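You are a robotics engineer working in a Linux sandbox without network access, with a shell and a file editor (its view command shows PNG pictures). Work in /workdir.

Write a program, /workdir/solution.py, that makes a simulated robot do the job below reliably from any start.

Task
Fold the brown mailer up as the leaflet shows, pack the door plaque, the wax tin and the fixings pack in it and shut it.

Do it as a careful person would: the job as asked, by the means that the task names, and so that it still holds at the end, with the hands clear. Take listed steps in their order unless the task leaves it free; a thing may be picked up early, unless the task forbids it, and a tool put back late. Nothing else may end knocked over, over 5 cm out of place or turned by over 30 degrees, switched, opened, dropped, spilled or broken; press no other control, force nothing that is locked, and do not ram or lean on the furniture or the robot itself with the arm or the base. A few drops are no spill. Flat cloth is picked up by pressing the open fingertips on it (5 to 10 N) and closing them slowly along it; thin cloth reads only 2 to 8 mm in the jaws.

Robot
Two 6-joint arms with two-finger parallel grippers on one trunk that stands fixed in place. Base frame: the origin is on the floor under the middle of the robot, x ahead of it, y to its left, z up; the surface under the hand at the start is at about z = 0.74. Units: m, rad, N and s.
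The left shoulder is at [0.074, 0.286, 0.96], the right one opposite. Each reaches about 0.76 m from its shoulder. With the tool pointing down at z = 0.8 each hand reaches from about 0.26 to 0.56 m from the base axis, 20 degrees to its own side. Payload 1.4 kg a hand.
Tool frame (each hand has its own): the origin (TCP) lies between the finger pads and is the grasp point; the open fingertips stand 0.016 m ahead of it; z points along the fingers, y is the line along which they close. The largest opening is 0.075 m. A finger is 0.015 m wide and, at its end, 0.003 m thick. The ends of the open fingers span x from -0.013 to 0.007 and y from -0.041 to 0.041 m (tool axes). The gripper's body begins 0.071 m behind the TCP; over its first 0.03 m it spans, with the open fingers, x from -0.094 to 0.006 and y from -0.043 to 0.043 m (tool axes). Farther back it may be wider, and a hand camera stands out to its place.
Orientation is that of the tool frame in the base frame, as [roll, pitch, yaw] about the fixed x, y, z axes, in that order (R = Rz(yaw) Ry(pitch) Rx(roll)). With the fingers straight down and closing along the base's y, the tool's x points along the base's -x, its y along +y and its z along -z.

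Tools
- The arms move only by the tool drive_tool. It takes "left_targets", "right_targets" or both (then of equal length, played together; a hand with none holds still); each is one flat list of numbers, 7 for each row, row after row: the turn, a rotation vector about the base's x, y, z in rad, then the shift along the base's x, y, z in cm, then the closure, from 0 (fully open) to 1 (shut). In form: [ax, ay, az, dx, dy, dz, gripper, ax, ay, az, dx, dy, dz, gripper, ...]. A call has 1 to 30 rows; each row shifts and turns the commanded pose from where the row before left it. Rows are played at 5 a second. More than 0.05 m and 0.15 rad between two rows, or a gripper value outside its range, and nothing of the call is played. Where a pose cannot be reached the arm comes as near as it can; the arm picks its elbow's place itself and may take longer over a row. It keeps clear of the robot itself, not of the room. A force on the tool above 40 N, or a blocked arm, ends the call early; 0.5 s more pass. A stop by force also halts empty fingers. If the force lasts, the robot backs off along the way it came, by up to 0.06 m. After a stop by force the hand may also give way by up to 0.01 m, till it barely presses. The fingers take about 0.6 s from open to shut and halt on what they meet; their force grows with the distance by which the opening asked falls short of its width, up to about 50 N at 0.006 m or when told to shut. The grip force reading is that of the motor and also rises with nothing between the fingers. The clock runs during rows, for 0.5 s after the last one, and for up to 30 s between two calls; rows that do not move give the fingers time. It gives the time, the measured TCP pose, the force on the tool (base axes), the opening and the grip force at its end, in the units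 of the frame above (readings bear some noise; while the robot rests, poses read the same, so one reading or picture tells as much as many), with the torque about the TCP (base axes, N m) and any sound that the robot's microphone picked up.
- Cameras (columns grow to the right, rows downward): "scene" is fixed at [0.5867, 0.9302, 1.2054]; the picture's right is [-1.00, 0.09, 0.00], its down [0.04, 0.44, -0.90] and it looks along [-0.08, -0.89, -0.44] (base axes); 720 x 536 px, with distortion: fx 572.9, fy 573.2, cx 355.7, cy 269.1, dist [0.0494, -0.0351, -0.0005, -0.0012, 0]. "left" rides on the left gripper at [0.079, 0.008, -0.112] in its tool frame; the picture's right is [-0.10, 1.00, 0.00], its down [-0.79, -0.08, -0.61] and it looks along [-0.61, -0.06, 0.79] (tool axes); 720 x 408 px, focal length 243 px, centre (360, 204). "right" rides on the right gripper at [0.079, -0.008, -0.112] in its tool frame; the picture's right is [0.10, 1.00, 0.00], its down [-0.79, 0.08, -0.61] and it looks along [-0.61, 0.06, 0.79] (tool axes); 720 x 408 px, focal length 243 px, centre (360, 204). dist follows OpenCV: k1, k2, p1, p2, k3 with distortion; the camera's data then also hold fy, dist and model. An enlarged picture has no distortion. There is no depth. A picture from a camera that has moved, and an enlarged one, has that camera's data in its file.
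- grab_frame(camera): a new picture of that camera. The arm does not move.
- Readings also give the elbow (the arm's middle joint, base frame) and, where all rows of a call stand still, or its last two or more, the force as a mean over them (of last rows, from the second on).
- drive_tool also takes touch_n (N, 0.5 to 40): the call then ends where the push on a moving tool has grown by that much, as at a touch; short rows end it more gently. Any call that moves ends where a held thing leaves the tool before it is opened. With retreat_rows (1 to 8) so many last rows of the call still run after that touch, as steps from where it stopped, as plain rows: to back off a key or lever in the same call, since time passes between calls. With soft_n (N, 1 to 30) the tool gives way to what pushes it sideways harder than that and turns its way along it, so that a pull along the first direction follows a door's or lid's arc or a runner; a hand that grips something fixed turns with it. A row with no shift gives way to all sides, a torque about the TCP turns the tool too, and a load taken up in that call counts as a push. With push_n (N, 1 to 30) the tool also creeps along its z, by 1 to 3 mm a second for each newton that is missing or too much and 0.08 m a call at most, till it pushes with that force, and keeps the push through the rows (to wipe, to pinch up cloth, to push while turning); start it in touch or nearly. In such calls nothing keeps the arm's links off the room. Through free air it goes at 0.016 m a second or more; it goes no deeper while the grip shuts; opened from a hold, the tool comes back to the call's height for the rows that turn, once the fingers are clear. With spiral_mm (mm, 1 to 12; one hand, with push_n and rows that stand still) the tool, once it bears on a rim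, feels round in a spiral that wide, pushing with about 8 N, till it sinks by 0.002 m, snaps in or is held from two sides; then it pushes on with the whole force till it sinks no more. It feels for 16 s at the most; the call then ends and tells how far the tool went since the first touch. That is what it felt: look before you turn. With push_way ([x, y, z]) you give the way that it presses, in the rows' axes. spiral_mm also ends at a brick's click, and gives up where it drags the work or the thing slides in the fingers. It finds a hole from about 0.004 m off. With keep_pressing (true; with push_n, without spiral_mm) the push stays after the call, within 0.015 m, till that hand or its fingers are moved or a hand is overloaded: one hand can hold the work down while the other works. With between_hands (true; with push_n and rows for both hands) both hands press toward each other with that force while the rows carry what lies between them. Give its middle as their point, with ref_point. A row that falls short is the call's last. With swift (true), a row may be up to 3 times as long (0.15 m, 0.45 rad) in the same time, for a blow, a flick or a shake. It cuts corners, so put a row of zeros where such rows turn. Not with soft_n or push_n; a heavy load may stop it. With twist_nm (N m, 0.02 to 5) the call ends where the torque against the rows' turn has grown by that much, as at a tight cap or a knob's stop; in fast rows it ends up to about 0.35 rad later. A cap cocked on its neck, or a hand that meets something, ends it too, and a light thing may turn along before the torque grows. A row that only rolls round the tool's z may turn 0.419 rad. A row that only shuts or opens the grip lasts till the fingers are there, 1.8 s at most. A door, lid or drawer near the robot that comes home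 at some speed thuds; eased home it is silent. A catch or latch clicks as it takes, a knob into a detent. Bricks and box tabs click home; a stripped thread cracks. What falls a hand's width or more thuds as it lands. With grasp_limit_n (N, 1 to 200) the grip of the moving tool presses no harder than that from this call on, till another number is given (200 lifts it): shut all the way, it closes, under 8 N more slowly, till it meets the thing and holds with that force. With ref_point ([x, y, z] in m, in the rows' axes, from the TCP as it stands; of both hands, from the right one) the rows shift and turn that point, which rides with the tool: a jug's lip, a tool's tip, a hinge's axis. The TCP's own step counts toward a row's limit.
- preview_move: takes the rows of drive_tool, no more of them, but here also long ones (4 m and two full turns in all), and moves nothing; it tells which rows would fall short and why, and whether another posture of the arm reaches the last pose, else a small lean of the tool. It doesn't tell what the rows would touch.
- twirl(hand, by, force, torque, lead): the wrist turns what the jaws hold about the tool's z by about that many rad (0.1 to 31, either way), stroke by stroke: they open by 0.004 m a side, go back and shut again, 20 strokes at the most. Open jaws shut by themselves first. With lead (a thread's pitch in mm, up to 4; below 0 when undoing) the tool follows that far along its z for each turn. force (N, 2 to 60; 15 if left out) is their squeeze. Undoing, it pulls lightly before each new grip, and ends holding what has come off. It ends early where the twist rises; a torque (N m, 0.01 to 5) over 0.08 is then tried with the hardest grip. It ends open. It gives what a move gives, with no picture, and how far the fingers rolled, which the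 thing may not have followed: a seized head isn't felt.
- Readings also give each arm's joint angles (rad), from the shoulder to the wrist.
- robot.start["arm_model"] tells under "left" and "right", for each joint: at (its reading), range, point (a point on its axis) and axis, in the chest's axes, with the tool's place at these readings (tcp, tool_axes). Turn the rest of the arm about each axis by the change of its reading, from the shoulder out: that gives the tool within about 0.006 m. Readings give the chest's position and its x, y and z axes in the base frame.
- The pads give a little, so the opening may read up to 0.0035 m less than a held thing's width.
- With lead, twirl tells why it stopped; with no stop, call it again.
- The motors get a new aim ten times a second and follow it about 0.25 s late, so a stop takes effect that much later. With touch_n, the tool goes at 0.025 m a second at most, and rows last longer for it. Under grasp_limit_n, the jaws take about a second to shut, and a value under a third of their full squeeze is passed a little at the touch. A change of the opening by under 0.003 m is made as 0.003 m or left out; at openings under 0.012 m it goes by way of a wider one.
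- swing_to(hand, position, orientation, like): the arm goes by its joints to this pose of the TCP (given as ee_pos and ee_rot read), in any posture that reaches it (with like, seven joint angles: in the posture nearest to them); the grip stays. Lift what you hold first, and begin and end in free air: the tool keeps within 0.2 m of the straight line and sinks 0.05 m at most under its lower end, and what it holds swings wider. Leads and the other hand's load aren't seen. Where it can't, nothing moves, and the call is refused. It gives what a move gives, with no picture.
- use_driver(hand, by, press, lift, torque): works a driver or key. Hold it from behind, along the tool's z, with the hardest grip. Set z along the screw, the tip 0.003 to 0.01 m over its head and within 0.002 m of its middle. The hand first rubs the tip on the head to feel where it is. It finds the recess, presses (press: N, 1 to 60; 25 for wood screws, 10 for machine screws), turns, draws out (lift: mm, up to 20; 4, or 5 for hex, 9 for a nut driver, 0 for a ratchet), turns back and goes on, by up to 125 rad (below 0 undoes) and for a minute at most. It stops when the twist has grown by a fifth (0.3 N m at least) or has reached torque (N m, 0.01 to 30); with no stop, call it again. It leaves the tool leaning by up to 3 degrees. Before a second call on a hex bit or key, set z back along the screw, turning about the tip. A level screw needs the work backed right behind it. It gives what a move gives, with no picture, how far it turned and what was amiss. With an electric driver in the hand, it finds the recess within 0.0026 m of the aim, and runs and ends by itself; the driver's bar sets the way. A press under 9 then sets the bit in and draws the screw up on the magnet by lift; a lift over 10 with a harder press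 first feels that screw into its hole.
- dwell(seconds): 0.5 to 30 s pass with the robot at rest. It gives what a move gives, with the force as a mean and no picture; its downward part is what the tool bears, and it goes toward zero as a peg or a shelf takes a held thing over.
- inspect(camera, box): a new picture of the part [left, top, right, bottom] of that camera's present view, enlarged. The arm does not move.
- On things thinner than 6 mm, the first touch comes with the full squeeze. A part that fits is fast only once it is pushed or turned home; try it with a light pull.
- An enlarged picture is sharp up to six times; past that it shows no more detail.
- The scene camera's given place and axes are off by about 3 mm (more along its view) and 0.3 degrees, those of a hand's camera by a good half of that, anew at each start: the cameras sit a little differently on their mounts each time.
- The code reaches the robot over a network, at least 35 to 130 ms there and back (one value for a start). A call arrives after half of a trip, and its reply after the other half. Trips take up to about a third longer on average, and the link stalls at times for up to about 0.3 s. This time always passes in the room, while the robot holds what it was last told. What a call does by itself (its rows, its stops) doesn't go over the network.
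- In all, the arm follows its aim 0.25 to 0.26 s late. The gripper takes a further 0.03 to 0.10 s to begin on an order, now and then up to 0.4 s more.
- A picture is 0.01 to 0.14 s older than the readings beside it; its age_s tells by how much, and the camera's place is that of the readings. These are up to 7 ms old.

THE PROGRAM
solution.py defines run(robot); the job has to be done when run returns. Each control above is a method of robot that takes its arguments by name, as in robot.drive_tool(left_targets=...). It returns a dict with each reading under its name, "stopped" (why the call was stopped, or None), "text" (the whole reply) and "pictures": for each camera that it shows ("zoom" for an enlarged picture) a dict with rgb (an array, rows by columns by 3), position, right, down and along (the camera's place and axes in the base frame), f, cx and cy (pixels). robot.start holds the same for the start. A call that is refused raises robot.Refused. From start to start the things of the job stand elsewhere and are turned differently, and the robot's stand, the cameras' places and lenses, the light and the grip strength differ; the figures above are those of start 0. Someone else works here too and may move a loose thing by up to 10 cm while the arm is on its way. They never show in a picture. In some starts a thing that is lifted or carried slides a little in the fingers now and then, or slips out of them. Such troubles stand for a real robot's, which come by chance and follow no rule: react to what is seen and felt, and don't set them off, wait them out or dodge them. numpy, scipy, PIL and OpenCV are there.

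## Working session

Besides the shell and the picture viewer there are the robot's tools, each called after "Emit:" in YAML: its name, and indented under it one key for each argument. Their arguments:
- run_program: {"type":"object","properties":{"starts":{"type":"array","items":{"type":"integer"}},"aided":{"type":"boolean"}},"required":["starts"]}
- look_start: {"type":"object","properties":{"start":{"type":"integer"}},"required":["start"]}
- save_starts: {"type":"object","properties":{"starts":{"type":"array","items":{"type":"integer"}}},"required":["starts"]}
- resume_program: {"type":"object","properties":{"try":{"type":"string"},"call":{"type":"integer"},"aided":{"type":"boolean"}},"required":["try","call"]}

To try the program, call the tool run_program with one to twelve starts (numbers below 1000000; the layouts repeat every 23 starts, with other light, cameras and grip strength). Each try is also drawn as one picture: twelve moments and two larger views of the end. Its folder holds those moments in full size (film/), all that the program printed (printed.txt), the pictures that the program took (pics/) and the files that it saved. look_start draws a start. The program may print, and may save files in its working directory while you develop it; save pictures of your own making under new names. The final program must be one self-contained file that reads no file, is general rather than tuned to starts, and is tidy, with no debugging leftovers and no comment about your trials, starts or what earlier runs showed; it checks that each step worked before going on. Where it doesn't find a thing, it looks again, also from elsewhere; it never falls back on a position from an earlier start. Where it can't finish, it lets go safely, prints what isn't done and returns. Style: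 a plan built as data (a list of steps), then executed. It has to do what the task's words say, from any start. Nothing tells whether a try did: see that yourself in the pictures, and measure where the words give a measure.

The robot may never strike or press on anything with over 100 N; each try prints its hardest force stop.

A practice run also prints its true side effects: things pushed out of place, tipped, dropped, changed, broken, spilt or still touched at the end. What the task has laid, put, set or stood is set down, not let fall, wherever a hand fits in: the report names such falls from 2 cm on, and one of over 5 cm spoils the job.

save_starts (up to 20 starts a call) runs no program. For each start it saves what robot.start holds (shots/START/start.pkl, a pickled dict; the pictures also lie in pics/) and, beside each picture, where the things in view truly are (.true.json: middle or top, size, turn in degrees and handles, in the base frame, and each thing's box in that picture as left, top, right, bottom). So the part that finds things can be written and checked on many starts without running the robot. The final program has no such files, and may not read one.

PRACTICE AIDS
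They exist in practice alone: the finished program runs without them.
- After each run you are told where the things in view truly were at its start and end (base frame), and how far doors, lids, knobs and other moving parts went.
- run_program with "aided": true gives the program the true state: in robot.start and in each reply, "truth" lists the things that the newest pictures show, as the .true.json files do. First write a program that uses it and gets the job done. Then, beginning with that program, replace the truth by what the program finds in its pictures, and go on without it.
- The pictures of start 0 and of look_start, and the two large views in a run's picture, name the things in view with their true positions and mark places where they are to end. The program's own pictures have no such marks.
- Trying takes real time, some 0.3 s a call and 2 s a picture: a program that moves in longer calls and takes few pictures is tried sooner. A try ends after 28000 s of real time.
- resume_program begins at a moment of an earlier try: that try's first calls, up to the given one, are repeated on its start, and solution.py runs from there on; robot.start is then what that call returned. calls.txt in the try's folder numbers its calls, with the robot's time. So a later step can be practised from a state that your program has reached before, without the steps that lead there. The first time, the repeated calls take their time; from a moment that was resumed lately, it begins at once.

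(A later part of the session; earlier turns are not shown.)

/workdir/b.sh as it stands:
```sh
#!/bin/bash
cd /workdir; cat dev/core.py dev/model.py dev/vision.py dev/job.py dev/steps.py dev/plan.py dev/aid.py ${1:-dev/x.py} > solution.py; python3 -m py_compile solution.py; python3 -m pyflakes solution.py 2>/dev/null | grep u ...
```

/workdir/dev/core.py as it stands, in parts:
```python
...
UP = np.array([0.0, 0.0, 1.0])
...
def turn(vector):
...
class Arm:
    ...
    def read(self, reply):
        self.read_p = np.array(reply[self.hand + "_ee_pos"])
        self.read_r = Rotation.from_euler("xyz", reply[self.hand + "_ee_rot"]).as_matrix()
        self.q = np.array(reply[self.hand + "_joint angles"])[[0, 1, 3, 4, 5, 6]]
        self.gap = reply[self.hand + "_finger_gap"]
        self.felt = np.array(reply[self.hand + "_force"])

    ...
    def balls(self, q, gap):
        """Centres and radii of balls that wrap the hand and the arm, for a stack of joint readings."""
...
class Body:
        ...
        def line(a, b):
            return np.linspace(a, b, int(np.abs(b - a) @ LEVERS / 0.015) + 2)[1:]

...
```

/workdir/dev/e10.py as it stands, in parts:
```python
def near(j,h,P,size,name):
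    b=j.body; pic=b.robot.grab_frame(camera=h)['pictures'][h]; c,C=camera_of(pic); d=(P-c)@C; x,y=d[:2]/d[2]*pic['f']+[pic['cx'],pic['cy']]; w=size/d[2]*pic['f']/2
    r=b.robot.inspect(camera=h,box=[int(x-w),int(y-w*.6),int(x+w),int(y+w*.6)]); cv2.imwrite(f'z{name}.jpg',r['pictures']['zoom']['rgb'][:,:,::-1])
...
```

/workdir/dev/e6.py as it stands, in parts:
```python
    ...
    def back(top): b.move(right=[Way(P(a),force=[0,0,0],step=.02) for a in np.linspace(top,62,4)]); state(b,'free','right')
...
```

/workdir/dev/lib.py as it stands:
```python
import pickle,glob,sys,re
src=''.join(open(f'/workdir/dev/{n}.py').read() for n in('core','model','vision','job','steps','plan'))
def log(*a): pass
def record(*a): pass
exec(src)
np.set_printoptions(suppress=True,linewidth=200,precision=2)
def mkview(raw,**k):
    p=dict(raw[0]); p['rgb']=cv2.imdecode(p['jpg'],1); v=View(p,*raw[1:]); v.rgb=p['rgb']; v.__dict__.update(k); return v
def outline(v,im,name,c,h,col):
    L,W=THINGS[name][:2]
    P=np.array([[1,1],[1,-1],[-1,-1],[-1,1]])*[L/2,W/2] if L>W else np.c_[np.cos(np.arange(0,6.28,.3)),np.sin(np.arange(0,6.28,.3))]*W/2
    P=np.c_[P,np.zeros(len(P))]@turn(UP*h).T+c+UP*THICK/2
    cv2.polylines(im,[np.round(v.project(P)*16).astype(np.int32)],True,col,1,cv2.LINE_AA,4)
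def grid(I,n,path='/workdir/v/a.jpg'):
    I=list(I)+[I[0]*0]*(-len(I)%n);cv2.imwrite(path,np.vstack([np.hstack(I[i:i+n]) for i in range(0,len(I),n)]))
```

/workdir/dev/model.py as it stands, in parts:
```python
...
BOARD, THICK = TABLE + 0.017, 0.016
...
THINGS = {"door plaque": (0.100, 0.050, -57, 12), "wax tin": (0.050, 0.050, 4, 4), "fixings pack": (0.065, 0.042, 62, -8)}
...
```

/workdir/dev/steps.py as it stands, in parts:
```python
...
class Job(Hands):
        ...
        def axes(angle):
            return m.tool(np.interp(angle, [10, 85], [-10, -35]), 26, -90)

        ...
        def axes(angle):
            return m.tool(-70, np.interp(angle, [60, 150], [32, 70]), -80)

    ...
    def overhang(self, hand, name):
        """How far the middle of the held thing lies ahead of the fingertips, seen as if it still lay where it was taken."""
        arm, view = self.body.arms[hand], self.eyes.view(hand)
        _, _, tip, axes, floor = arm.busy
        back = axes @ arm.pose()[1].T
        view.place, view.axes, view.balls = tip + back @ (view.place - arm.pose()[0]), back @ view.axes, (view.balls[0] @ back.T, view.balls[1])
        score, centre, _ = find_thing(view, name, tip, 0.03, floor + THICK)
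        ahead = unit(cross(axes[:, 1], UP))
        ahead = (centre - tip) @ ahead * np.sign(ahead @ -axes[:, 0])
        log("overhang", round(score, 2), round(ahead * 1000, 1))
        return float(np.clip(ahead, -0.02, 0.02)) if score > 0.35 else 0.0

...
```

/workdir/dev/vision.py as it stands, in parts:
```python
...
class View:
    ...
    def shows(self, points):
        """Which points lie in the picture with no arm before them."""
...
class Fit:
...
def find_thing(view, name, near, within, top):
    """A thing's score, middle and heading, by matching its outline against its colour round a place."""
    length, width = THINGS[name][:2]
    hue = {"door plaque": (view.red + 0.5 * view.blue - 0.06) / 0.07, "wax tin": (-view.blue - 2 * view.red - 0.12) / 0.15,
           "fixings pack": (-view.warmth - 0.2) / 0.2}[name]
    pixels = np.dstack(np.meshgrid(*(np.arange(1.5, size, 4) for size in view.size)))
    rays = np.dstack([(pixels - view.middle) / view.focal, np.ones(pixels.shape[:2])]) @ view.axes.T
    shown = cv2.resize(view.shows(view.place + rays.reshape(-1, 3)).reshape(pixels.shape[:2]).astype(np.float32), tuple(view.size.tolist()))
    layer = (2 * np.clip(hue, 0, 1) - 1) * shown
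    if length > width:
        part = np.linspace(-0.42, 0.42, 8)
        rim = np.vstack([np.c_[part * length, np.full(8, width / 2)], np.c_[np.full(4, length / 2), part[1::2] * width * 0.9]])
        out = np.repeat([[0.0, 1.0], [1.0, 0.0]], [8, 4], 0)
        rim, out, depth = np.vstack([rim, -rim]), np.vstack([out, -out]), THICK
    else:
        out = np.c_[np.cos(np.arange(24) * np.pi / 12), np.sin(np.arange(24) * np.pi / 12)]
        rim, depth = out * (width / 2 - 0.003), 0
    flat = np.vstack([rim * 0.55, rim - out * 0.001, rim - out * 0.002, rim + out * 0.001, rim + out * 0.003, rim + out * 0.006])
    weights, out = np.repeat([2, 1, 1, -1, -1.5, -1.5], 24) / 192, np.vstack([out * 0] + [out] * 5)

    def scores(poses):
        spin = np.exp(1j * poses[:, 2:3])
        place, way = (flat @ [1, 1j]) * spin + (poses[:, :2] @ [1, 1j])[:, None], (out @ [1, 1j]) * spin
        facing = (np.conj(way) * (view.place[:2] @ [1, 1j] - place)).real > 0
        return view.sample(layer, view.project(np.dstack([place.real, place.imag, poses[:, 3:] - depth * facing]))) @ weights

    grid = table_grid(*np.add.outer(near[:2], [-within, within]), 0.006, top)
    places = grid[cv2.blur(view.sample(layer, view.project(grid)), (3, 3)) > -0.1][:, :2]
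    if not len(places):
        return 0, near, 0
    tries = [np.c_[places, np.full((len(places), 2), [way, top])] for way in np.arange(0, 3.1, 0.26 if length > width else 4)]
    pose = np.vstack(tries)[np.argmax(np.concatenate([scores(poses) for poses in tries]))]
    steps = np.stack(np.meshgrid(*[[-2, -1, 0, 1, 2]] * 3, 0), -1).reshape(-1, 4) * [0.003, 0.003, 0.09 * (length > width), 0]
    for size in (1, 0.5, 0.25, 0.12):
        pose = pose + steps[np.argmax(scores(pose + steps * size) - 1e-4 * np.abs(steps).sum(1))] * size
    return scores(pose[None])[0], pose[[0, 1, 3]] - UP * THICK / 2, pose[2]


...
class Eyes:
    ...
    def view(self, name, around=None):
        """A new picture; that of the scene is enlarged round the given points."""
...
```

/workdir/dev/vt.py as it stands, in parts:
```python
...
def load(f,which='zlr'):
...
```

View /workdir/v/a.jpg

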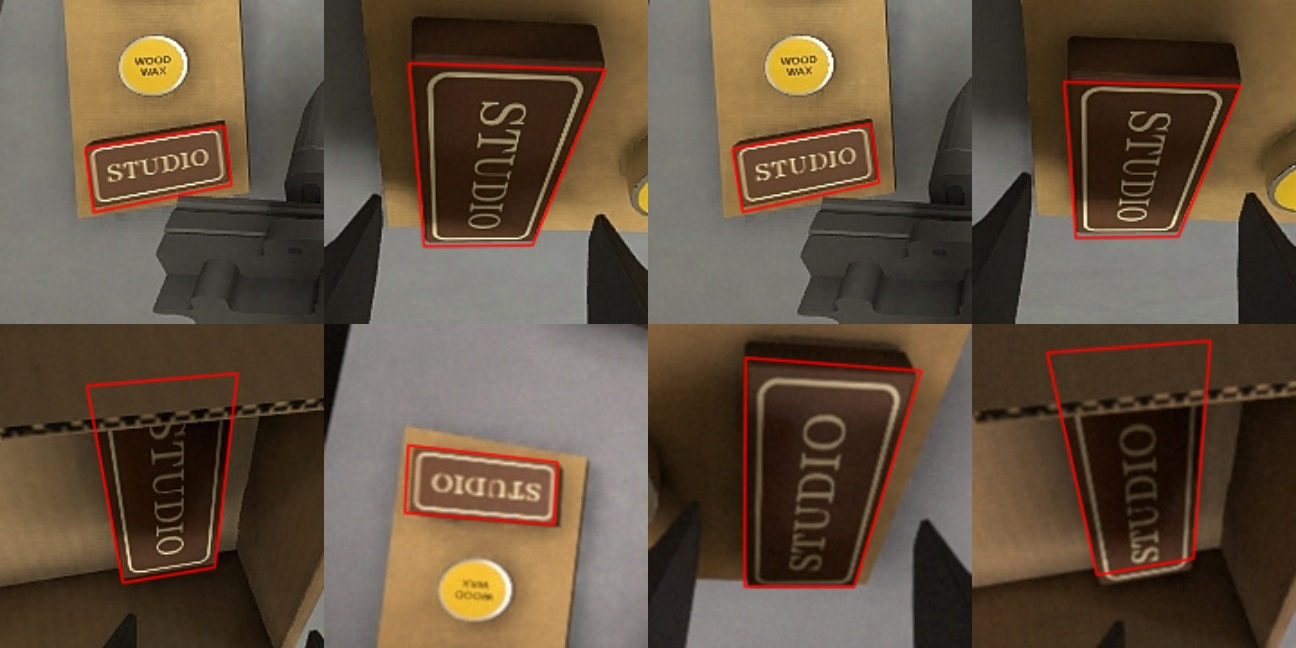

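```bash
cd /workdir && python3 - <<'P'
import re
p='dev/vision.py'; s=open(p).read()
s=s.replace("""    steps = np.stack(np.meshgrid(*[[-2, -1, 0, 1, 2]] * 3, 0), -1).reshape(-1, 4) * [0.003, 0.003, 0.09 * (length > width), 0]
    for size in (1, 0.5, 0.25, 0.12):""","""    steps = np.stack(np.meshgrid(range(-8, 9), range(-8, 9), range(-3, 4), 0), -1).reshape(-1, 4) * [0.002, 0.002, 0.06 * (length > width), 0]
    for size in (1, 0.6, 0.2):""")
open(p,'w').write(s)
p='dev/steps.py'; s=open(p).read()
s=s.replace("""back @ view.axes, (view.balls[0] @ back.T, view.balls[1])""","""back @ view.axes, (np.zeros((0, 3)), np.zeros(0))""")
s=s.replace("""        score, centre, _ = find_thing(view, name, tip, 0.03, floor + THICK)
""","""        score, centre, _ = find_thing(view, name, tip, 0.03, floor + THICK)
        pickle.dump(dict(raw=view.raw, place=view.place, axes=view.axes, tip=tip, floor=floor, name=name), open(f"held{self.body.robot.n:04d}.pkl", "wb"))
""")
open(p,'w').write(s)
P
cat > dev/t2.py <<'P'
exec(open('/workdir/dev/lib.py').read())
import time
rng=np.random.default_rng(0)
for f in sorted(glob.glob('/workdir/runs/083_*/find*.pkl')):
    d=pickle.load(open(f,'rb')); v=mkview(d['raw']); name='door plaque'; t=d['T'][name]
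    if d['name']!=name and t['centre'][1]>0: continue
    out=[];t0=time.time()
    for k in range(5):
        s,c,h=find_thing(v,name,np.array(t['centre'])+rng.normal(size=3)*.01,.11,t['centre'][2]+THICK/2); out.append(f'{s:.2f}{np.round((c-t["centre"])*1000)[:2]}')
    print(f[-22:],*out,round(time.time()-t0,1))
P
python3 dev/t2.py; ./b.sh
```

```text
3_start23/find0365.pkl 0.58[-6. -2.] 0.58[-6. -2.] 0.58[-6. -2.] 0.58[-6. -2.] 0.58[-6. -2.] 0.4
3_start23/find0372.pkl 0.84[-7. -2.] 0.84[-7. -2.] 0.84[-8. -2.] 0.75[-17.  -5.] 0.84[-8. -2.] 0.3
3_start23/find0389.pkl 0.62[-5. -2.] 0.62[-5. -3.] 0.62[-5. -2.] 0.62[-5. -3.] 0.62[-5. -3.] 0.4
3_start23/find0396.pkl 0.77[-7. -2.] 0.77[-7. -2.] 0.78[-7. -2.] 0.78[-7. -2.] 0.78[-7. -2.] 0.3
3_start23/find0409.pkl 0.70[ 7. -1.] 0.70[ 7. -1.] 0.70[ 7. -1.] 0.70[-1. -1.] 0.70[ 7. -1.] 0.4
3_start26/find0408.pkl 0.65[-3.  2.] 0.65[-3.  2.] 0.65[-3.  2.] 0.65[-3.  2.] 0.65[-3.  2.] 0.3
3_start26/find0416.pkl 0.73[-3.  4.] 0.73[-3.  4.] 0.71[-7.  3.] 0.73[-3.  4.] 0.74[-3.  4.] 0.4
3_start26/find0431.pkl 0.70[7. 2.] 0.63[-15.   2.] 0.70[8. 2.] 0.63[-14.   2.] 0.63[-14.   2.] 0.4
```

```bash
cd /workdir && python3 - <<'P'
p='dev/vision.py'; s=open(p).read()
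s=s.replace("""    layer = (2 * np.clip(hue, 0, 1) - 1) * shown
""","""    lettering = np.ones((2 * int(view.focal * 0.002 / np.linalg.norm([*near[:2], top] - view.place)) + 3,) * 2)
    layer = cv2.morphologyEx(2 * np.clip(hue, 0, 1) - 1, cv2.MORPH_CLOSE, lettering) * shown
""")
s=s.replace("range(-8, 9), range(-8, 9), range(-3, 4), 0), -1).reshape(-1, 4) * [0.002, 0.002, 0.06 * (length > width), 0]\n    for size in (1, 0.6, 0.2):","range(-6, 7), range(-6, 7), range(-3, 4), 0), -1).reshape(-1, 4) * [0.002, 0.002, 0.06 * (length > width), 0]\n    for size in (1, 0.6, 0.2):")
open(p,'w').write(s)
P
python3 dev/t2.py; cat > dev/t3.py <<'P'
exec(open('/workdir/dev/lib.py').read())
for f in sorted(glob.glob(sys.argv[1]+'/find*.pkl')):
    d=pickle.load(open(f,'rb')); v=mkview(d['raw']); out=[]
    for name in THINGS:
        t=d['T'][name]; s,c,h=find_thing(v,name,np.array([.4,-.1,0]),.36,t['centre'][2]+THICK/2); out.append(f'{s:.2f}{np.round((c-t["centre"])*1000)[:2]}' if s else '-')
    print(f[-15:],*out)
P
python3 dev/t3.py 'runs/083_*'
```

```text
3_start23/find0365.pkl 0.63[-5. -2.] 0.63[-5. -2.] 0.63[-5. -2.] 0.63[-5. -2.] 0.63[-5. -2.] 0.3
3_start23/find0372.pkl 0.88[-7. -2.] 0.87[-7. -2.] 0.83[-17.  -5.] 0.87[-7. -2.] 0.84[-16.  -5.] 0.3
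3_start23/find0389.pkl 0.66[-5. -2.] 0.66[-5. -3.] 0.66[-5. -2.] 0.66[-5. -3.] 0.66[-5. -3.] 0.3
3_start23/find0396.pkl 0.82[-8. -2.] 0.82[-8. -2.] 0.82[-8. -2.] 0.82[-8. -2.] 0.82[-7. -2.] 0.3
3_start23/find0409.pkl 0.66[ 6. -0.] 0.66[ 5. -1.] 0.65[ 5. -1.] 0.66[ 6. -1.] 0.65[22. -1.] 0.3
3_start26/find0408.pkl 0.69[-3.  2.] 0.69[-3.  2.] 0.69[-3.  2.] 0.69[-3.  2.] 0.69[-3.  2.] 0.2
3_start26/find0416.pkl 0.83[-8.  3.] 0.81[-0.  4.] 0.83[-8.  3.] 0.84[-8.  3.] 0.84[-8.  3.] 0.3
3_start26/find0431.pkl 0.65[8. 2.] 0.65[8. 2.] 0.64[16.  2.] 0.64[16.  2.] 0.64[16.  2.] 0.4
23/find0365.pkl 0.63[-5. -2.] 0.96[-7. -1.] 0.81[-8. -1.]
23/find0372.pkl 0.86[-7. -2.] 0.89[-8. -2.] 0.72[-10.  -3.]
23/find0389.pkl 0.66[-5. -3.] 0.96[-6. -1.] 0.81[-8. -1.]
23/find0396.pkl 0.81[-7. -2.] 0.86[-9. -2.] 0.72[-10.  -3.]
23/find0409.pkl 0.68[ 7. -1.] 0.19[123. 428.] 0.24[156. 347.]
23/find0421.pkl 0.23[ -21. -325.] 0.95[-7.  0.] 0.51[-30. -12.]
23/find0434.pkl 0.57[12.  0.] 0.93[-3. -1.] 0.38[ 341. -166.]
23/find0446.pkl 0.23[  65. -428.] 0.52[ -57. -315.] 0.88[-7. -2.]
23/find0460.pkl 0.63[-1. -1.] 0.92[-3. -1.] 0.89[-5. -2.]
26/find0408.pkl 0.69[-3.  2.] 0.94[-1.  2.] 0.67[1. 0.]
26/find0416.pkl 0.83[-8.  3.] 0.94[0. 3.] 0.78[0. 1.]
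26/find0431.pkl 0.66[8. 2.] 0.23[355. -72.] 0.28[340.   8.]
26/find0441.pkl 0.40[-239. -324.] 0.89[-1.  5.] 0.48[-0.  3.]
26/find0456.pkl 0.55[8. 5.] 0.96[-2.  3.] 0.39[336.   7.]
26/find0466.pkl 0.23[  22. -559.] 0.38[  75. -591.] 0.53[ 119. -147.]
26/find0474.pkl 0.23[ -13. -561.] 0.40[ -72. -435.] 0.74[1. 4.]
26/find0487.pkl 0.47[-7. -4.] 0.97[-3.  4.] 0.82[-1.  3.]
```

```bash
cd /workdir && cat > dev/t4.py <<'P'
exec(open('/workdir/dev/lib.py').read())
I=[]
for f in sys.argv[1:]:
    d=pickle.load(open(f,'rb')); v=mkview(d['raw'])
    L=(np.clip(np.dstack([(-v.warmth-.2)/.2,(-v.blue-2*v.red-.12)/.15,(v.red+.5*v.blue-.06)/.07]),0,1)*255).astype('u1')
    pixels = np.dstack(np.meshgrid(*(np.arange(size) for size in v.size)))
    rays = np.dstack([(pixels - v.middle) / v.focal, np.ones(pixels.shape[:2])]) @ v.axes.T
    sh=v.shows(v.place+rays.reshape(-1,3)).reshape(pixels.shape[:2]); im=v.rgb[:,:,::-1].copy(); im[~sh]=im[~sh]//2+[60,0,60]
    I+=[cv2.resize(x,None,fx=.8,fy=.8) for x in(im,L)]
grid(I,2)
P
python3 dev/t4.py runs/083_start23/find0372.pkl runs/083_start23/find0446.pkl runs/083_start26/find0416.pkl
```

```text
(no output)
```

View /workdir/v/a.jpg

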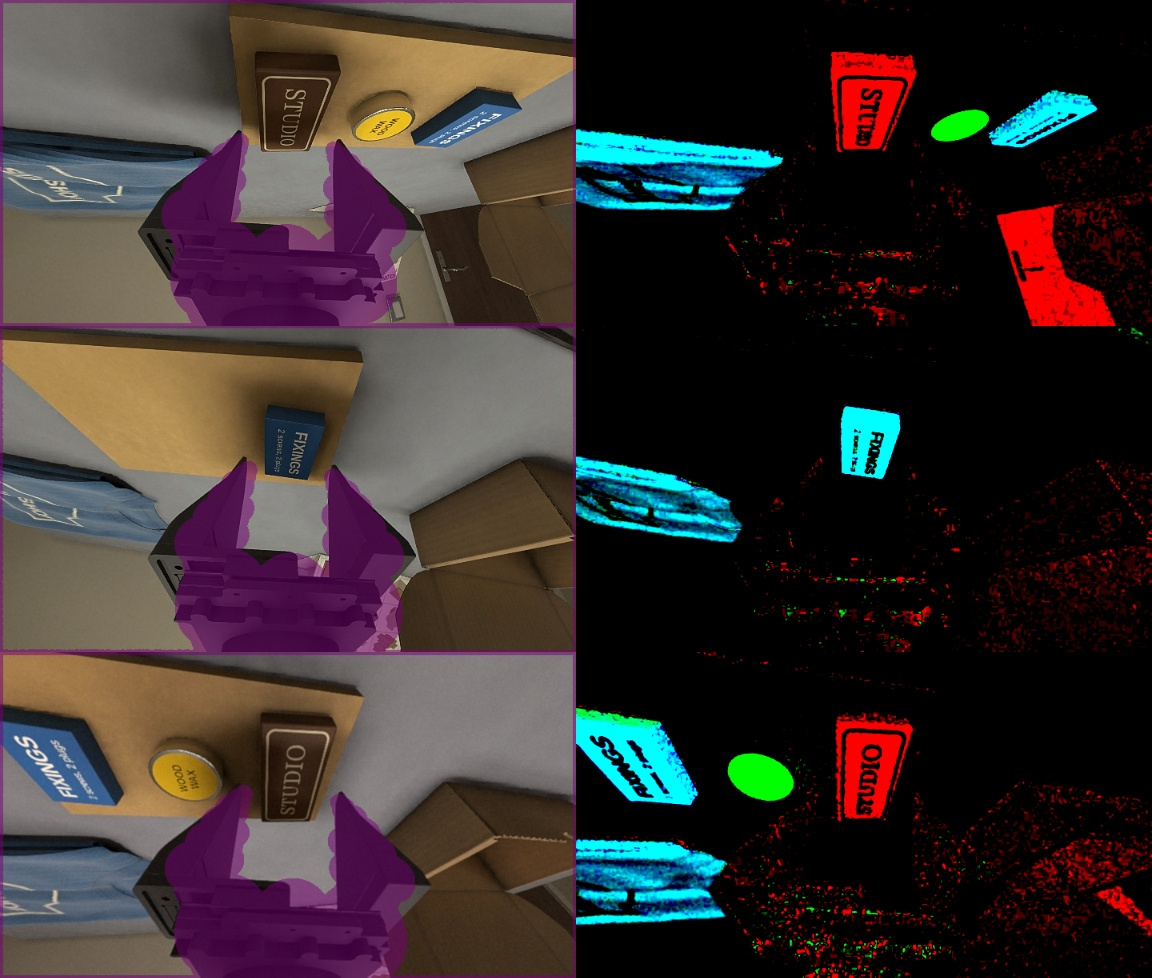

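```bash
cd /workdir && python3 - <<'P'
p='dev/vision.py'; s=open(p).read()
s=s.replace("""    lettering = np.ones((2 * int(view.focal * 0.002 / np.linalg.norm([*near[:2], top] - view.place)) + 3,) * 2)
    layer = cv2.morphologyEx(2 * np.clip(hue, 0, 1) - 1, cv2.MORPH_CLOSE, lettering) * shown
""","""    layer = (2 * np.clip(hue, 0, 1) - 1) * shown
""")
s=s.replace("""    hue = {"door plaque": (view.red + 0.5 * view.blue - 0.06) / 0.07, "wax tin": (-view.blue - 2 * view.red - 0.12) / 0.15,
           "fixings pack": (-view.warmth - 0.2) / 0.2}[name]""","""    hue = {"door plaque": (view.red + 0.5 * view.blue - 0.06) / 0.07, "fixings pack": (-view.warmth - 0.2) / 0.2,
           "wax tin": (-view.blue - 2 * np.abs(view.red) - 0.12) / 0.15}[name]""")
s=s.replace("""    flat = np.vstack([rim * 0.55, rim - out * 0.001, rim - out * 0.002, rim + out * 0.001, rim + out * 0.003, rim + out * 0.006])
    weights, out = np.repeat([2, 1, 1, -1, -1.5, -1.5], 24) / 192, np.vstack([out * 0] + [out] * 5)
""","""    # Rings round the outline: how far outside it they lie (mm) and how much the colour counts there. The plaque has a pale border line.
    rings = [(-9, 2), (-1, 1), (-2, 1), (1, -1), (3, -1.5), (6, -1.5)]
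    if name == "door plaque":
        rings = [(-9, 1.5), (-6, 1.5), (-LINE, -1.5), (-1, 1), (1, -0.5), (3, -1), (6, -1)]
    flat = np.vstack([rim + out * by / 1000 for by, _ in rings])
    weights, out = np.repeat([weight for _, weight in rings], 24) / 192, np.vstack([out * (by > -2.5) for by, _ in rings])
""")
s=s.replace("""    steps = np.stack(np.meshgrid(range(-6, 7), range(-6, 7), range(-3, 4), 0), -1).reshape(-1, 4) * [0.002, 0.002, 0.06 * (length > width), 0]
    for size in (1, 0.6, 0.2):
        pose = pose + steps[np.argmax(scores(pose + steps * size) - 1e-4 * np.abs(steps).sum(1))] * size
""","""    steps = np.stack(np.meshgrid(range(-14, 15), range(-4, 5), range(-3, 4)), -1).reshape(-1, 3) * [0.001, 0.001, 0.03 * (length > width)]
    for size in (1.6, 1, 0.6, 0.2):
        poses = pose + np.pad(steps * size @ turn(UP * pose[2]).T, ((0, 0), (0, 1)))
        pose = poses[np.argmax(scores(poses) - 1e-4 * np.abs(steps).sum(1))]
""")
open(p,'w').write(s)
P
for L in 3 3.5 4; do echo $L; sed "s/^import time/import time; LINE=$L/" dev/t2.py > /tmp/t2.py; python3 /tmp/t2.py | cut -c11-100; done
```

```text
3
find0365.pkl 0.46[-9. -3.] 0.44[-11.   5.] 0.43[-11.   5.] 0.46[-9. -3.] 0.44[-11.   5.] 0
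find0372.pkl 0.53[-9.  1.] 0.53[-9.  1.] 0.53[-9.  1.] 0.53[-9.  1.] 0.53[-9.  1.] 0.4
find0389.pkl 0.46[-11.   5.] 0.46[-11.   5.] 0.46[-8. -4.] 0.46[-8. -4.] 0.46[-11.   5.] 0
find0396.pkl 0.52[-8. -0.] 0.52[-8. -0.] 0.52[-8. -0.] 0.52[-8. -0.] 0.52[-8. -0.] 0.4
find0409.pkl 0.43[ 7. -2.] 0.43[7. 1.] 0.43[ 6. -1.] 0.43[ 7. -2.] 0.43[ 6. -1.] 0.5
find0408.pkl 0.48[6. 4.] 0.48[6. 4.] 0.48[6. 4.] 0.48[6. 4.] 0.48[6. 4.] 0.4
find0416.pkl 0.56[-9.  4.] 0.56[-9.  4.] 0.56[-9.  4.] 0.56[-9.  4.] 0.56[-9.  4.] 0.4
find0431.pkl 0.47[1. 4.] 0.47[1. 4.] 0.47[2. 4.] 0.47[1. 4.] 0.47[1. 4.] 0.4
3.5
find0365.pkl 0.44[-9. -3.] 0.44[-9. -3.] 0.43[-8.  6.] 0.44[-9. -3.] 0.43[-8.  6.] 0.4
find0372.pkl 0.51[-16.  -4.] 0.51[-16.  -4.] 0.51[-16.  -4.] 0.51[-16.  -4.] 0.51[-16.  -4
find0389.pkl 0.44[-11.   5.] 0.44[-11.   5.] 0.44[-8. -3.] 0.43[-9. -4.] 0.44[-11.   5.] 0
find0396.pkl 0.50[-8. -0.] 0.49[-16.  -4.] 0.49[-8. -0.] 0.49[-8. -0.] 0.49[-8. -0.] 0.4
find0409.pkl 0.47[ 6. -0.] 0.48[ 6. -1.] 0.48[ 6. -1.] 0.47[ 6. -0.] 0.47[ 6. -1.] 0.4
find0408.pkl 0.48[5. 3.] 0.48[5. 4.] 0.48[6. 4.] 0.48[6. 4.] 0.48[6. 4.] 0.3
find0416.pkl 0.58[-9.  4.] 0.58[-9.  4.] 0.58[-9.  4.] 0.58[-9.  4.] 0.58[-9.  4.] 0.4
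find0431.pkl 0.43[1. 4.] 0.43[1. 4.] 0.41[16.  4.] 0.43[0. 4.] 0.43[0. 4.] 0.4
4
find0365.pkl 0.42[-9. -3.] 0.42[-9. -3.] 0.44[-8.  6.] 0.42[-9. -3.] 0.44[-9.  6.] 0.4
find0372.pkl 0.55[-8. -1.] 0.55[-15.  -4.] 0.55[-16.  -4.] 0.55[-16.  -4.] 0.55[-8. -1.] 0
find0389.pkl 0.43[-8.  6.] 0.43[-8.  6.] 0.42[-5. -2.] 0.42[-5. -2.] 0.43[-8.  6.] 0.4
find0396.pkl 0.54[-16.  -4.] 0.54[-16.  -4.] 0.54[-16.  -4.] 0.54[-16.  -4.] 0.54[-16.  -4
find0409.pkl 0.51[ 7. -1.] 0.51[ 7. -1.] 0.52[ 7. -1.] 0.51[ 7. -1.] 0.51[ 7. -1.] 0.4
find0408.pkl 0.48[5. 3.] 0.48[5. 4.] 0.48[6. 3.] 0.48[6. 4.] 0.48[5. 4.] 0.3
find0416.pkl 0.59[-8.  4.] 0.59[-8.  4.] 0.59[-8.  4.] 0.59[-8.  4.] 0.59[-8.  4.] 0.4
find0431.pkl 0.43[3. 2.] 0.44[16.  3.] 0.43[3. 2.] 0.43[3. 2.] 0.43[16.  3.] 0.4
```

```bash
cd /workdir && python3 - <<'P'
p='dev/vision.py'; s=open(p).read()
a=s.index("    # Rings round the outline"); b=s.index("    def scores(poses)")
s=s[:a]+"""    flat = np.vstack([rim * 0.55] + [rim + out * by for by in (-0.001, -0.002, 0.001, 0.003, 0.006)])
    weights, out = np.repeat([2, 1, 1, -1, -1.5, -1.5], 24) / 192, np.vstack([out * 0] + [out] * 5)

"""+s[b:]
s=s.replace("range(-14, 15), range(-4, 5), range(-3, 4)","range(-12, 13), range(-5, 6), range(-3, 4)")
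open(p,'w').write(s)
P
python3 dev/t2.py | cut -c11-100; python3 dev/t3.py 'runs/083_*'; ./b.sh
```

```text
find0365.pkl 0.58[-6. -2.] 0.58[-6. -2.] 0.58[-6. -2.] 0.58[-6. -2.] 0.58[-6. -2.] 0.4
find0372.pkl 0.84[-7. -2.] 0.84[-7. -2.] 0.84[-7. -2.] 0.84[-7. -2.] 0.84[-7. -2.] 0.3
find0389.pkl 0.62[-5. -3.] 0.62[-5. -3.] 0.62[-5. -3.] 0.62[-5. -3.] 0.62[-5. -3.] 0.4
find0396.pkl 0.78[-7. -2.] 0.78[-7. -2.] 0.78[-7. -2.] 0.78[-7. -2.] 0.78[-7. -2.] 0.4
find0409.pkl 0.70[ 7. -1.] 0.70[-1. -1.] 0.70[ 7. -1.] 0.70[ 7. -1.] 0.70[ 7. -1.] 0.4
find0408.pkl 0.65[-3.  2.] 0.65[-3.  2.] 0.65[-3.  2.] 0.65[-3.  2.] 0.65[-3.  2.] 0.3
find0416.pkl 0.74[-3.  4.] 0.74[-3.  4.] 0.73[3. 5.] 0.73[3. 5.] 0.75[-3.  4.] 0.4
find0431.pkl 0.70[7. 2.] 0.70[7. 2.] 0.70[7. 2.] 0.70[8. 2.] 0.70[8. 2.] 0.4
23/find0365.pkl 0.58[-6. -2.] 0.97[-7. -1.] 0.77[-8. -1.]
23/find0372.pkl 0.84[-7. -2.] 0.89[-8. -2.] 0.68[-10.  -3.]
23/find0389.pkl 0.62[-5. -3.] 0.96[-6. -1.] 0.77[-7. -1.]
23/find0396.pkl 0.78[-7. -2.] 0.87[-9. -3.] 0.67[-10.  -3.]
23/find0409.pkl 0.70[-1. -1.] 0.19[123. 428.] 0.24[156. 347.]
23/find0421.pkl 0.24[ -15. -316.] 0.93[-8.  0.] 0.50[-28.  -6.]
23/find0434.pkl 0.59[-1.  1.] 0.90[-3. -0.] 0.38[ 342. -167.]
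23/find0446.pkl 0.23[  65. -428.] 0.20[   7. -244.] 0.82[-11.  -2.]
23/find0460.pkl 0.62[-2. -0.] 0.91[-3. -1.] 0.84[-6. -1.]
26/find0408.pkl 0.65[-3.  2.] 0.95[-1.  2.] 0.63[1. 2.]
26/find0416.pkl 0.74[-3.  4.] 0.94[0. 3.] 0.66[2. 2.]
26/find0431.pkl 0.70[8. 2.] 0.21[171. 402.] 0.29[344.   2.]
26/find0441.pkl 0.34[-225. -348.] 0.87[-1.  5.] 0.47[0. 3.]
26/find0456.pkl 0.55[8. 5.] 0.97[-2.  4.] 0.39[336.   6.]
26/find0466.pkl 0.23[  21. -559.] 0.20[ -11. -482.] 0.52[ 119. -147.]
26/find0474.pkl 0.23[ -13. -561.] 0.21[ -41. -483.] 0.38[-23.   5.]
26/find0487.pkl 0.51[-13.   4.] 0.97[-3.  3.] 0.79[-1.  3.]
```

```bash
cd /workdir && grep -E 'thing|grasp ' runs/083_start26/log.txt | cut -c1-100 | tail -8; python3 dev/t4.py runs/083_start26/find0466.pkl runs/083_start26/find0474.pkl
```

```text
   thing#466 fixings pack 0.66 [313,-302,765] err [-21,3,0] 1
grasp fixings pack right 0 4 -4.0 [ 0.   0.3  2.3  0.4  1.6 -0.1]
   thing#474 fixings pack 0.62 [314,-300,765] err [-20,5,0] 2
#477 t861 grasp R[439,-71,18] e[-2,-1,-2] F[1,-1,2] gap41.6/8N |  | 391,139,-91.1  
   thing#487 fixings pack 0.79 [414,79,751] err [-1,3,0] 0
#495 t887 grasp R[40,-73,52] e[0,-1,-2] F[1,0,3] gap2.6/34N | front=89 back=89 | 392,136,-90.0  
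#523 t936 grasp L[-60,-72,52] e[-1,-2,-3] F[0,-1,3] gap2.6/35N | front=90 back=89 lid=-2 LW=90 | 383
#544 t973 grasp R[70,70,231] e[0,-3,-2] F[1,-2,0] gap2.2/35N | front=90 back=89 lid=-2 tuck=1 RW=89 
```

View /workdir/v/a.jpg

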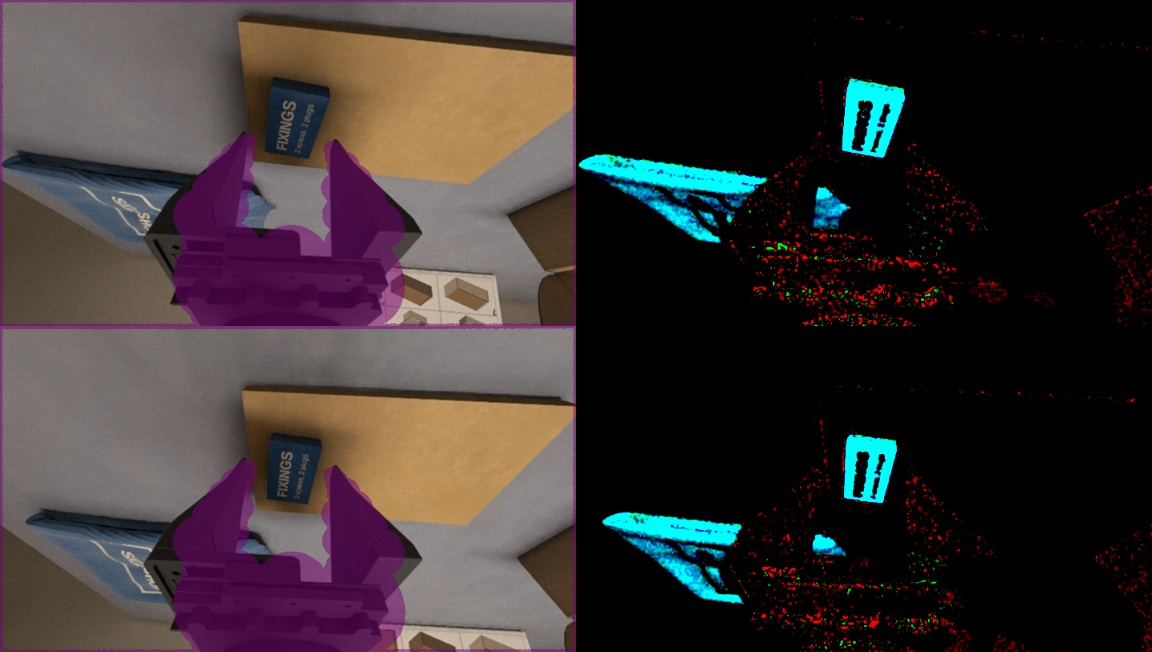

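```bash
cd /workdir && sed -i 's/(3, 3)) > -0.1\]\[:, :2\]/(7, 7)) > -0.25][:, :2]/; s/\[rim \* 0.55\] + /[rim * 0.72] + /' dev/vision.py && python3 dev/t3.py 'runs/083_*' | cut -c4-80 && ./b.sh
```

```text
find0365.pkl 0.59[-8.  6.] 0.97[-7. -1.] 0.79[-8. -1.]
find0372.pkl 0.78[-7. -2.] 0.89[-8. -2.] 0.68[-6. -2.]
find0389.pkl 0.58[-8.  5.] 0.96[-6. -1.] 0.78[-8. -1.]
find0396.pkl 0.72[-7. -2.] 0.87[-9. -3.] 0.69[-6. -2.]
find0409.pkl 0.66[ 1. -1.] 0.18[124. 429.] 0.24[164. 346.]
find0421.pkl 0.21[ -14. -316.] 0.95[-7.  0.] 0.51[-6.  3.]
find0434.pkl 0.53[ 0. -8.] 0.93[-3. -1.] 0.38[ 354. -177.]
find0446.pkl 0.20[  63. -428.] 0.19[   9. -238.] 0.86[-7. -2.]
find0460.pkl 0.53[-0. -9.] 0.93[-3. -1.] 0.85[-6. -1.]
find0408.pkl 0.57[-2. -5.] 0.95[-1.  2.] 0.71[-3.  4.]
find0416.pkl 0.75[-9.  4.] 0.94[0. 3.] 0.74[-1.  2.]
find0431.pkl 0.60[-2.  3.] 0.19[172. 402.] 0.30[341.   4.]
find0441.pkl 0.28[-237. -345.] 0.85[-1.  5.] 0.54[-1.  2.]
find0456.pkl 0.45[12. -1.] 0.97[-2.  4.] 0.37[336.   7.]
find0466.pkl 0.20[  22. -559.] 0.18[   6. -491.] 0.86[-3.  3.]
find0474.pkl 0.21[ -11. -419.] 0.17[ -26. -492.] 0.85[-3.  4.]
find0487.pkl 0.57[-1. -5.] 0.97[-3.  3.] 0.84[-1.  3.]
```

Emit:
run_program:
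  starts: [24,25,27,28,29,30,31,32,33,34]

```text
start 24: the program ran to its end; ended at 483 s after 283 calls; force stops 0; side effects: none; picture: runs/084_start24/film.png
truly, at the start (base frame, m): brown mailer middle [0.398, 0.272, 0.741], turned -88.0 degrees; door plaque middle [0.287, -0.135, 0.765], turned -76.0 degrees; brown mailer inside top [0.402, 0.272, 0.743], turned -88.0 degrees; wax tin middle [0.366, -0.12, 0.765], turned -79.0 degrees; fixings pack middle [0.444, -0.105, 0.765], turned -84.0 degrees; brown mailer front wall middle [0.295, 0.267, 0.741], turned to 0.0 degrees (shut 90.0, open 0.0); brown mailer right front ear middle [0.301, 0.132, 0.741], turned to -0.0 degrees (shut 90.0, open 0.0); brown mailer left front ear middle [0.291, 0.402, 0.741], turned to -0.0 degrees (shut 90.0, open 0.0); brown mailer right outer wall middle [0.403, 0.127, 0.741], turned to 0.0 degrees (shut 90.0, open 0.0); brown mailer left outer wall middle [0.392, 0.416, 0.741], turned to 0.0 degrees (shut 90.0, open 0.0); brown mailer back wall middle [0.501, 0.276, 0.741], turned to -0.0 degrees (shut 90.0, open 0.0); brown mailer right wall top middle [0.405, 0.087, 0.741], turned to 0.0 degrees (shut 90.0, open 0.0); brown mailer left wall top middle [0.39, 0.456, 0.741], turned to 0.0 degrees (shut 90.0, open 0.0); brown mailer right back ear middle [0.505, 0.141, 0.741], turned to 0.0 degrees (shut 90.0, open 0.0); brown mailer left back ear middle [0.494, 0.411, 0.741], turned to 0.0 degrees (shut 90.0, open 0.0); brown mailer right inner wall middle [0.407, 0.048, 0.741], turned to 0.0 degrees (shut 90.0, open 0.0)
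truly, at the end (base frame, m): brown mailer middle [0.403, 0.188, 0.741], turned -25.0 degrees; door plaque middle [0.287, -0.135, 0.765], turned -76.0 degrees; brown mailer inside top [0.405, 0.191, 0.743], turned -25.0 degrees; wax tin middle [0.366, -0.12, 0.765], turned -79.0 degrees; fixings pack middle [0.471, -0.082, 0.765], turned -84.0 degrees; brown mailer left lid wing middle [0.321, 0.307, 0.88], turned to 0.0 degrees (shut 90.0, open 0.0); order board middle [0.366, -0.12, 0.748], turned -79.0 degrees; brown mailer left back ear middle [0.314, 0.314, 0.776], turned to -17.3 degrees (shut 90.0, open 0.0); brown mailer tuck flap middle [0.435, 0.257, 0.977], turned to 1.0 degrees (shut 90.0, open 0.0); brown mailer lid middle [0.434, 0.254, 0.879], turned to 0.7 degrees (shut 90.0, open 0.0); brown mailer left inner wall middle [0.2, 0.283, 0.742], turned to -0.0 degrees (shut 90.0, open 0.0); brown mailer left wall top middle [0.235, 0.266, 0.742], turned to -0.0 degrees (shut 90.0, open 0.0); brown mailer left outer wall middle [0.271, 0.249, 0.742], turned to 0.0 degrees (shut 90.0, open 0.0); brown mailer back wall middle [0.432, 0.25, 0.778], turned to 86.9 degrees (shut 90.0, open 0.0); brown mailer right lid wing middle [0.547, 0.201, 0.88], turned to 0.0 degrees (shut 90.0, open 0.0); brown mailer right front ear middle [0.483, 0.04, 0.752], turned to 0.0 degrees (shut 90.0, open 0.0)
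truly, parts that move: brown mailer front wall turns from 90 (shut) to 0 (open) degrees: 0 at the start, 0 to 38.3 on the way, 17.6 at the end; brown mailer right front ear turns from 90 (shut) to 0 (open) degrees: -0 at the start, -0 to -0 on the way, 0 at the end; brown mailer left front ear turns from 90 (shut) to 0 (open) degrees: -0 at the start, -0 to -0 on the way, 0 at the end; brown mailer right outer wall turns from 90 (shut) to 0 (open) degrees: 0 at the start, 0 to 1.2 on the way, 0.2 at the end; brown mailer left outer wall turns from 90 (shut) to 0 (open) degrees: 0 at the start, 0 to 0.1 on the way, 0 at the end; brown mailer back wall turns from 90 (shut) to 0 (open) degrees: -0 at the start, -0 to 149 on the way, 86.9 at the end; brown mailer right wall top turns from 90 (shut) to 0 (open) degrees: 0 at the start, 0 to 0 on the way, -0 at the end; brown mailer left wall top turns from 90 (shut) to 0 (open) degrees: 0 at the start, 0 to 0 on the way, -0 at the end
Not done: fold the front wall up; turn the mailer; fold the left back ear in; fold the left front ear in; fold the right back ear in; fold the right front ear in; make room on the right; raise the right side wall; bring the mailer to the middle; raise the left side wall; draw the back wall upright; roll the left inner wall down; roll the right inner wall down; pack the door plaque; pack the wax tin; pack the fixings pack; set the box straight; fold the left wing; fold the right wing; fold the tuck; turn the box; shut the lid; take the hands clear

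start 25: the program ran to its end; ended at 517 s after 309 calls; force stops 0; side effects: none; picture: runs/084_start25/film.png
truly, at the start (base frame, m): brown mailer middle [0.346, 0.243, 0.741], turned -84.0 degrees; door plaque middle [0.288, -0.084, 0.765], turned -102.0 degrees; brown mailer inside top [0.35, 0.243, 0.743], turned -84.0 degrees; wax tin middle [0.365, -0.105, 0.765], turned -105.0 degrees; fixings pack middle [0.442, -0.126, 0.765], turned -110.0 degrees; brown mailer right front ear middle [0.259, 0.098, 0.741], turned to -0.0 degrees (shut 90.0, open 0.0); brown mailer right outer wall middle [0.361, 0.099, 0.741], turned to 0.0 degrees (shut 90.0, open 0.0); brown mailer front wall middle [0.244, 0.232, 0.741], turned to 0.0 degrees (shut 90.0, open 0.0); brown mailer right wall top middle [0.366, 0.059, 0.741], turned to 0.0 degrees (shut 90.0, open 0.0); brown mailer right inner wall middle [0.37, 0.02, 0.741], turned to 0.0 degrees (shut 90.0, open 0.0); blue t-shirt middle [0.61, -0.407, 0.751], its own corners (two of the hem, then the upper outer ends) [[0.565, -0.249, 0.749], [0.657, -0.249, 0.75], [0.71, -0.352, 0.75], [0.509, -0.352, 0.75]], the middle of its top edge [0.61, -0.224, 0.742], 29% lying open; brown mailer right back ear middle [0.461, 0.12, 0.741], turned to 0.0 degrees (shut 90.0, open 0.0); brown mailer back wall middle [0.448, 0.254, 0.741], turned to -0.0 degrees (shut 90.0, open 0.0); brown mailer left front ear middle [0.23, 0.366, 0.741], turned to -0.0 degrees (shut 90.0, open 0.0); brown mailer left outer wall middle [0.33, 0.387, 0.741], turned to 0.0 degrees (shut 90.0, open 0.0); order board middle [0.365, -0.105, 0.748], turned -105.0 degrees
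truly, at the end (base frame, m): brown mailer middle [0.407, 0.177, 0.741], turned -26.0 degrees; door plaque middle [0.288, -0.084, 0.765], turned -102.0 degrees; brown mailer inside top [0.408, 0.18, 0.743], turned -26.0 degrees; wax tin middle [0.341, -0.108, 0.765], turned -105.0 degrees; fixings pack middle [0.436, -0.136, 0.765], turned -107.0 degrees; brown mailer left lid wing middle [0.327, 0.296, 0.88], turned to 0.0 degrees (shut 90.0, open 0.0); order board middle [0.365, -0.105, 0.748], turned -105.0 degrees; brown mailer left back ear middle [0.32, 0.304, 0.776], turned to -15.8 degrees (shut 90.0, open 0.0); brown mailer tuck flap middle [0.44, 0.244, 0.977], turned to 1.0 degrees (shut 90.0, open 0.0); brown mailer lid middle [0.439, 0.241, 0.879], turned to 0.5 degrees (shut 90.0, open 0.0); brown mailer left inner wall middle [0.206, 0.276, 0.742], turned to 0.0 degrees (shut 90.0, open 0.0); brown mailer left wall top middle [0.241, 0.258, 0.742], turned to -0.0 degrees (shut 90.0, open 0.0); brown mailer left outer wall middle [0.277, 0.241, 0.742], turned to 0.1 degrees (shut 90.0, open 0.0); brown mailer back wall middle [0.437, 0.238, 0.778], turned to 87.4 degrees (shut 90.0, open 0.0); brown mailer right front ear middle [0.483, 0.027, 0.75], turned to 0.2 degrees (shut 90.0, open 0.0); brown mailer front wall middle [0.362, 0.085, 0.75], turned to 13.8 degrees (shut 90.0, open 0.0)
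truly, parts that move: brown mailer right front ear turns from 90 (shut) to 0 (open) degrees: -0 at the start, -0 to 0.2 on the way, 0.2 at the end; brown mailer right outer wall turns from 90 (shut) to 0 (open) degrees: 0 at the start, 0 to 1.8 on the way, 0.4 at the end; brown mailer front wall turns from 90 (shut) to 0 (open) degrees: 0 at the start, 0 to 38 on the way, 13.8 at the end; brown mailer right wall top turns from 90 (shut) to 0 (open) degrees: 0 at the start, 0 to 0 on the way, -0 at the end; brown mailer right inner wall turns from 90 (shut) to 0 (open) degrees: 0 at the start, 0 to 0 on the way, -0 at the end; brown mailer right back ear turns from 90 (shut) to 0 (open) degrees: 0 at the start, -33.3 to 0 on the way, -15.8 at the end; brown mailer back wall turns from 90 (shut) to 0 (open) degrees: -0 at the start, -0 to 148.4 on the way, 87.4 at the end; brown mailer left front ear turns from 90 (shut) to 0 (open) degrees: -0 at the start, -0 to 0.2 on the way, 0.2 at the end
Not done: fold the front wall up; turn the mailer; fold the left back ear in; fold the left front ear in; fold the right back ear in; fold the right front ear in; make room on the right; raise the right side wall; bring the mailer to the middle; raise the left side wall; draw the back wall upright; roll the left inner wall down; roll the right inner wall down; pack the door plaque; pack the wax tin; pack the fixings pack; set the box straight; fold the left wing; fold the right wing; fold the tuck; turn the box; shut the lid; take the hands clear

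start 27: the program ran to its end; ended at 1101 s after 610 calls; force stops 0; side effects: none; picture: runs/084_start27/film.png
truly, at the start (base frame, m): brown mailer middle [0.398, 0.083, 0.741], turned -15.0 degrees; door plaque middle [0.352, -0.206, 0.765], turned -179.0 degrees; brown mailer inside top [0.399, 0.087, 0.743], turned -15.0 degrees; wax tin middle [0.35, -0.286, 0.765], turned 178.0 degrees; fixings pack middle [0.348, -0.366, 0.765], turned 173.0 degrees; order board middle [0.35, -0.286, 0.748], turned 178.0 degrees; brown mailer left front ear middle [0.241, 0.02, 0.741], turned to -0.0 degrees (shut 90.0, open 0.0); brown mailer left outer wall middle [0.258, 0.121, 0.741], turned to -0.0 degrees (shut 90.0, open 0.0); brown mailer left wall top middle [0.219, 0.131, 0.741], turned to -0.0 degrees (shut 90.0, open 0.0); brown mailer front wall middle [0.371, -0.016, 0.741], turned to 0.0 degrees (shut 90.0, open 0.0); brown mailer left inner wall middle [0.181, 0.141, 0.741], turned to -0.0 degrees (shut 90.0, open 0.0); brown mailer left back ear middle [0.294, 0.216, 0.741], turned to 0.0 degrees (shut 90.0, open 0.0); brown mailer back wall middle [0.425, 0.183, 0.741], turned to -0.0 degrees (shut 90.0, open 0.0); brown mailer right front ear middle [0.502, -0.05, 0.741], turned to -0.0 degrees (shut 90.0, open 0.0); brown mailer right outer wall middle [0.538, 0.045, 0.741], turned to 0.0 degrees (shut 90.0, open 0.0); brown mailer left lid wing middle [0.331, 0.313, 0.741], turned to 0.0 degrees (shut 90.0, open 0.0)
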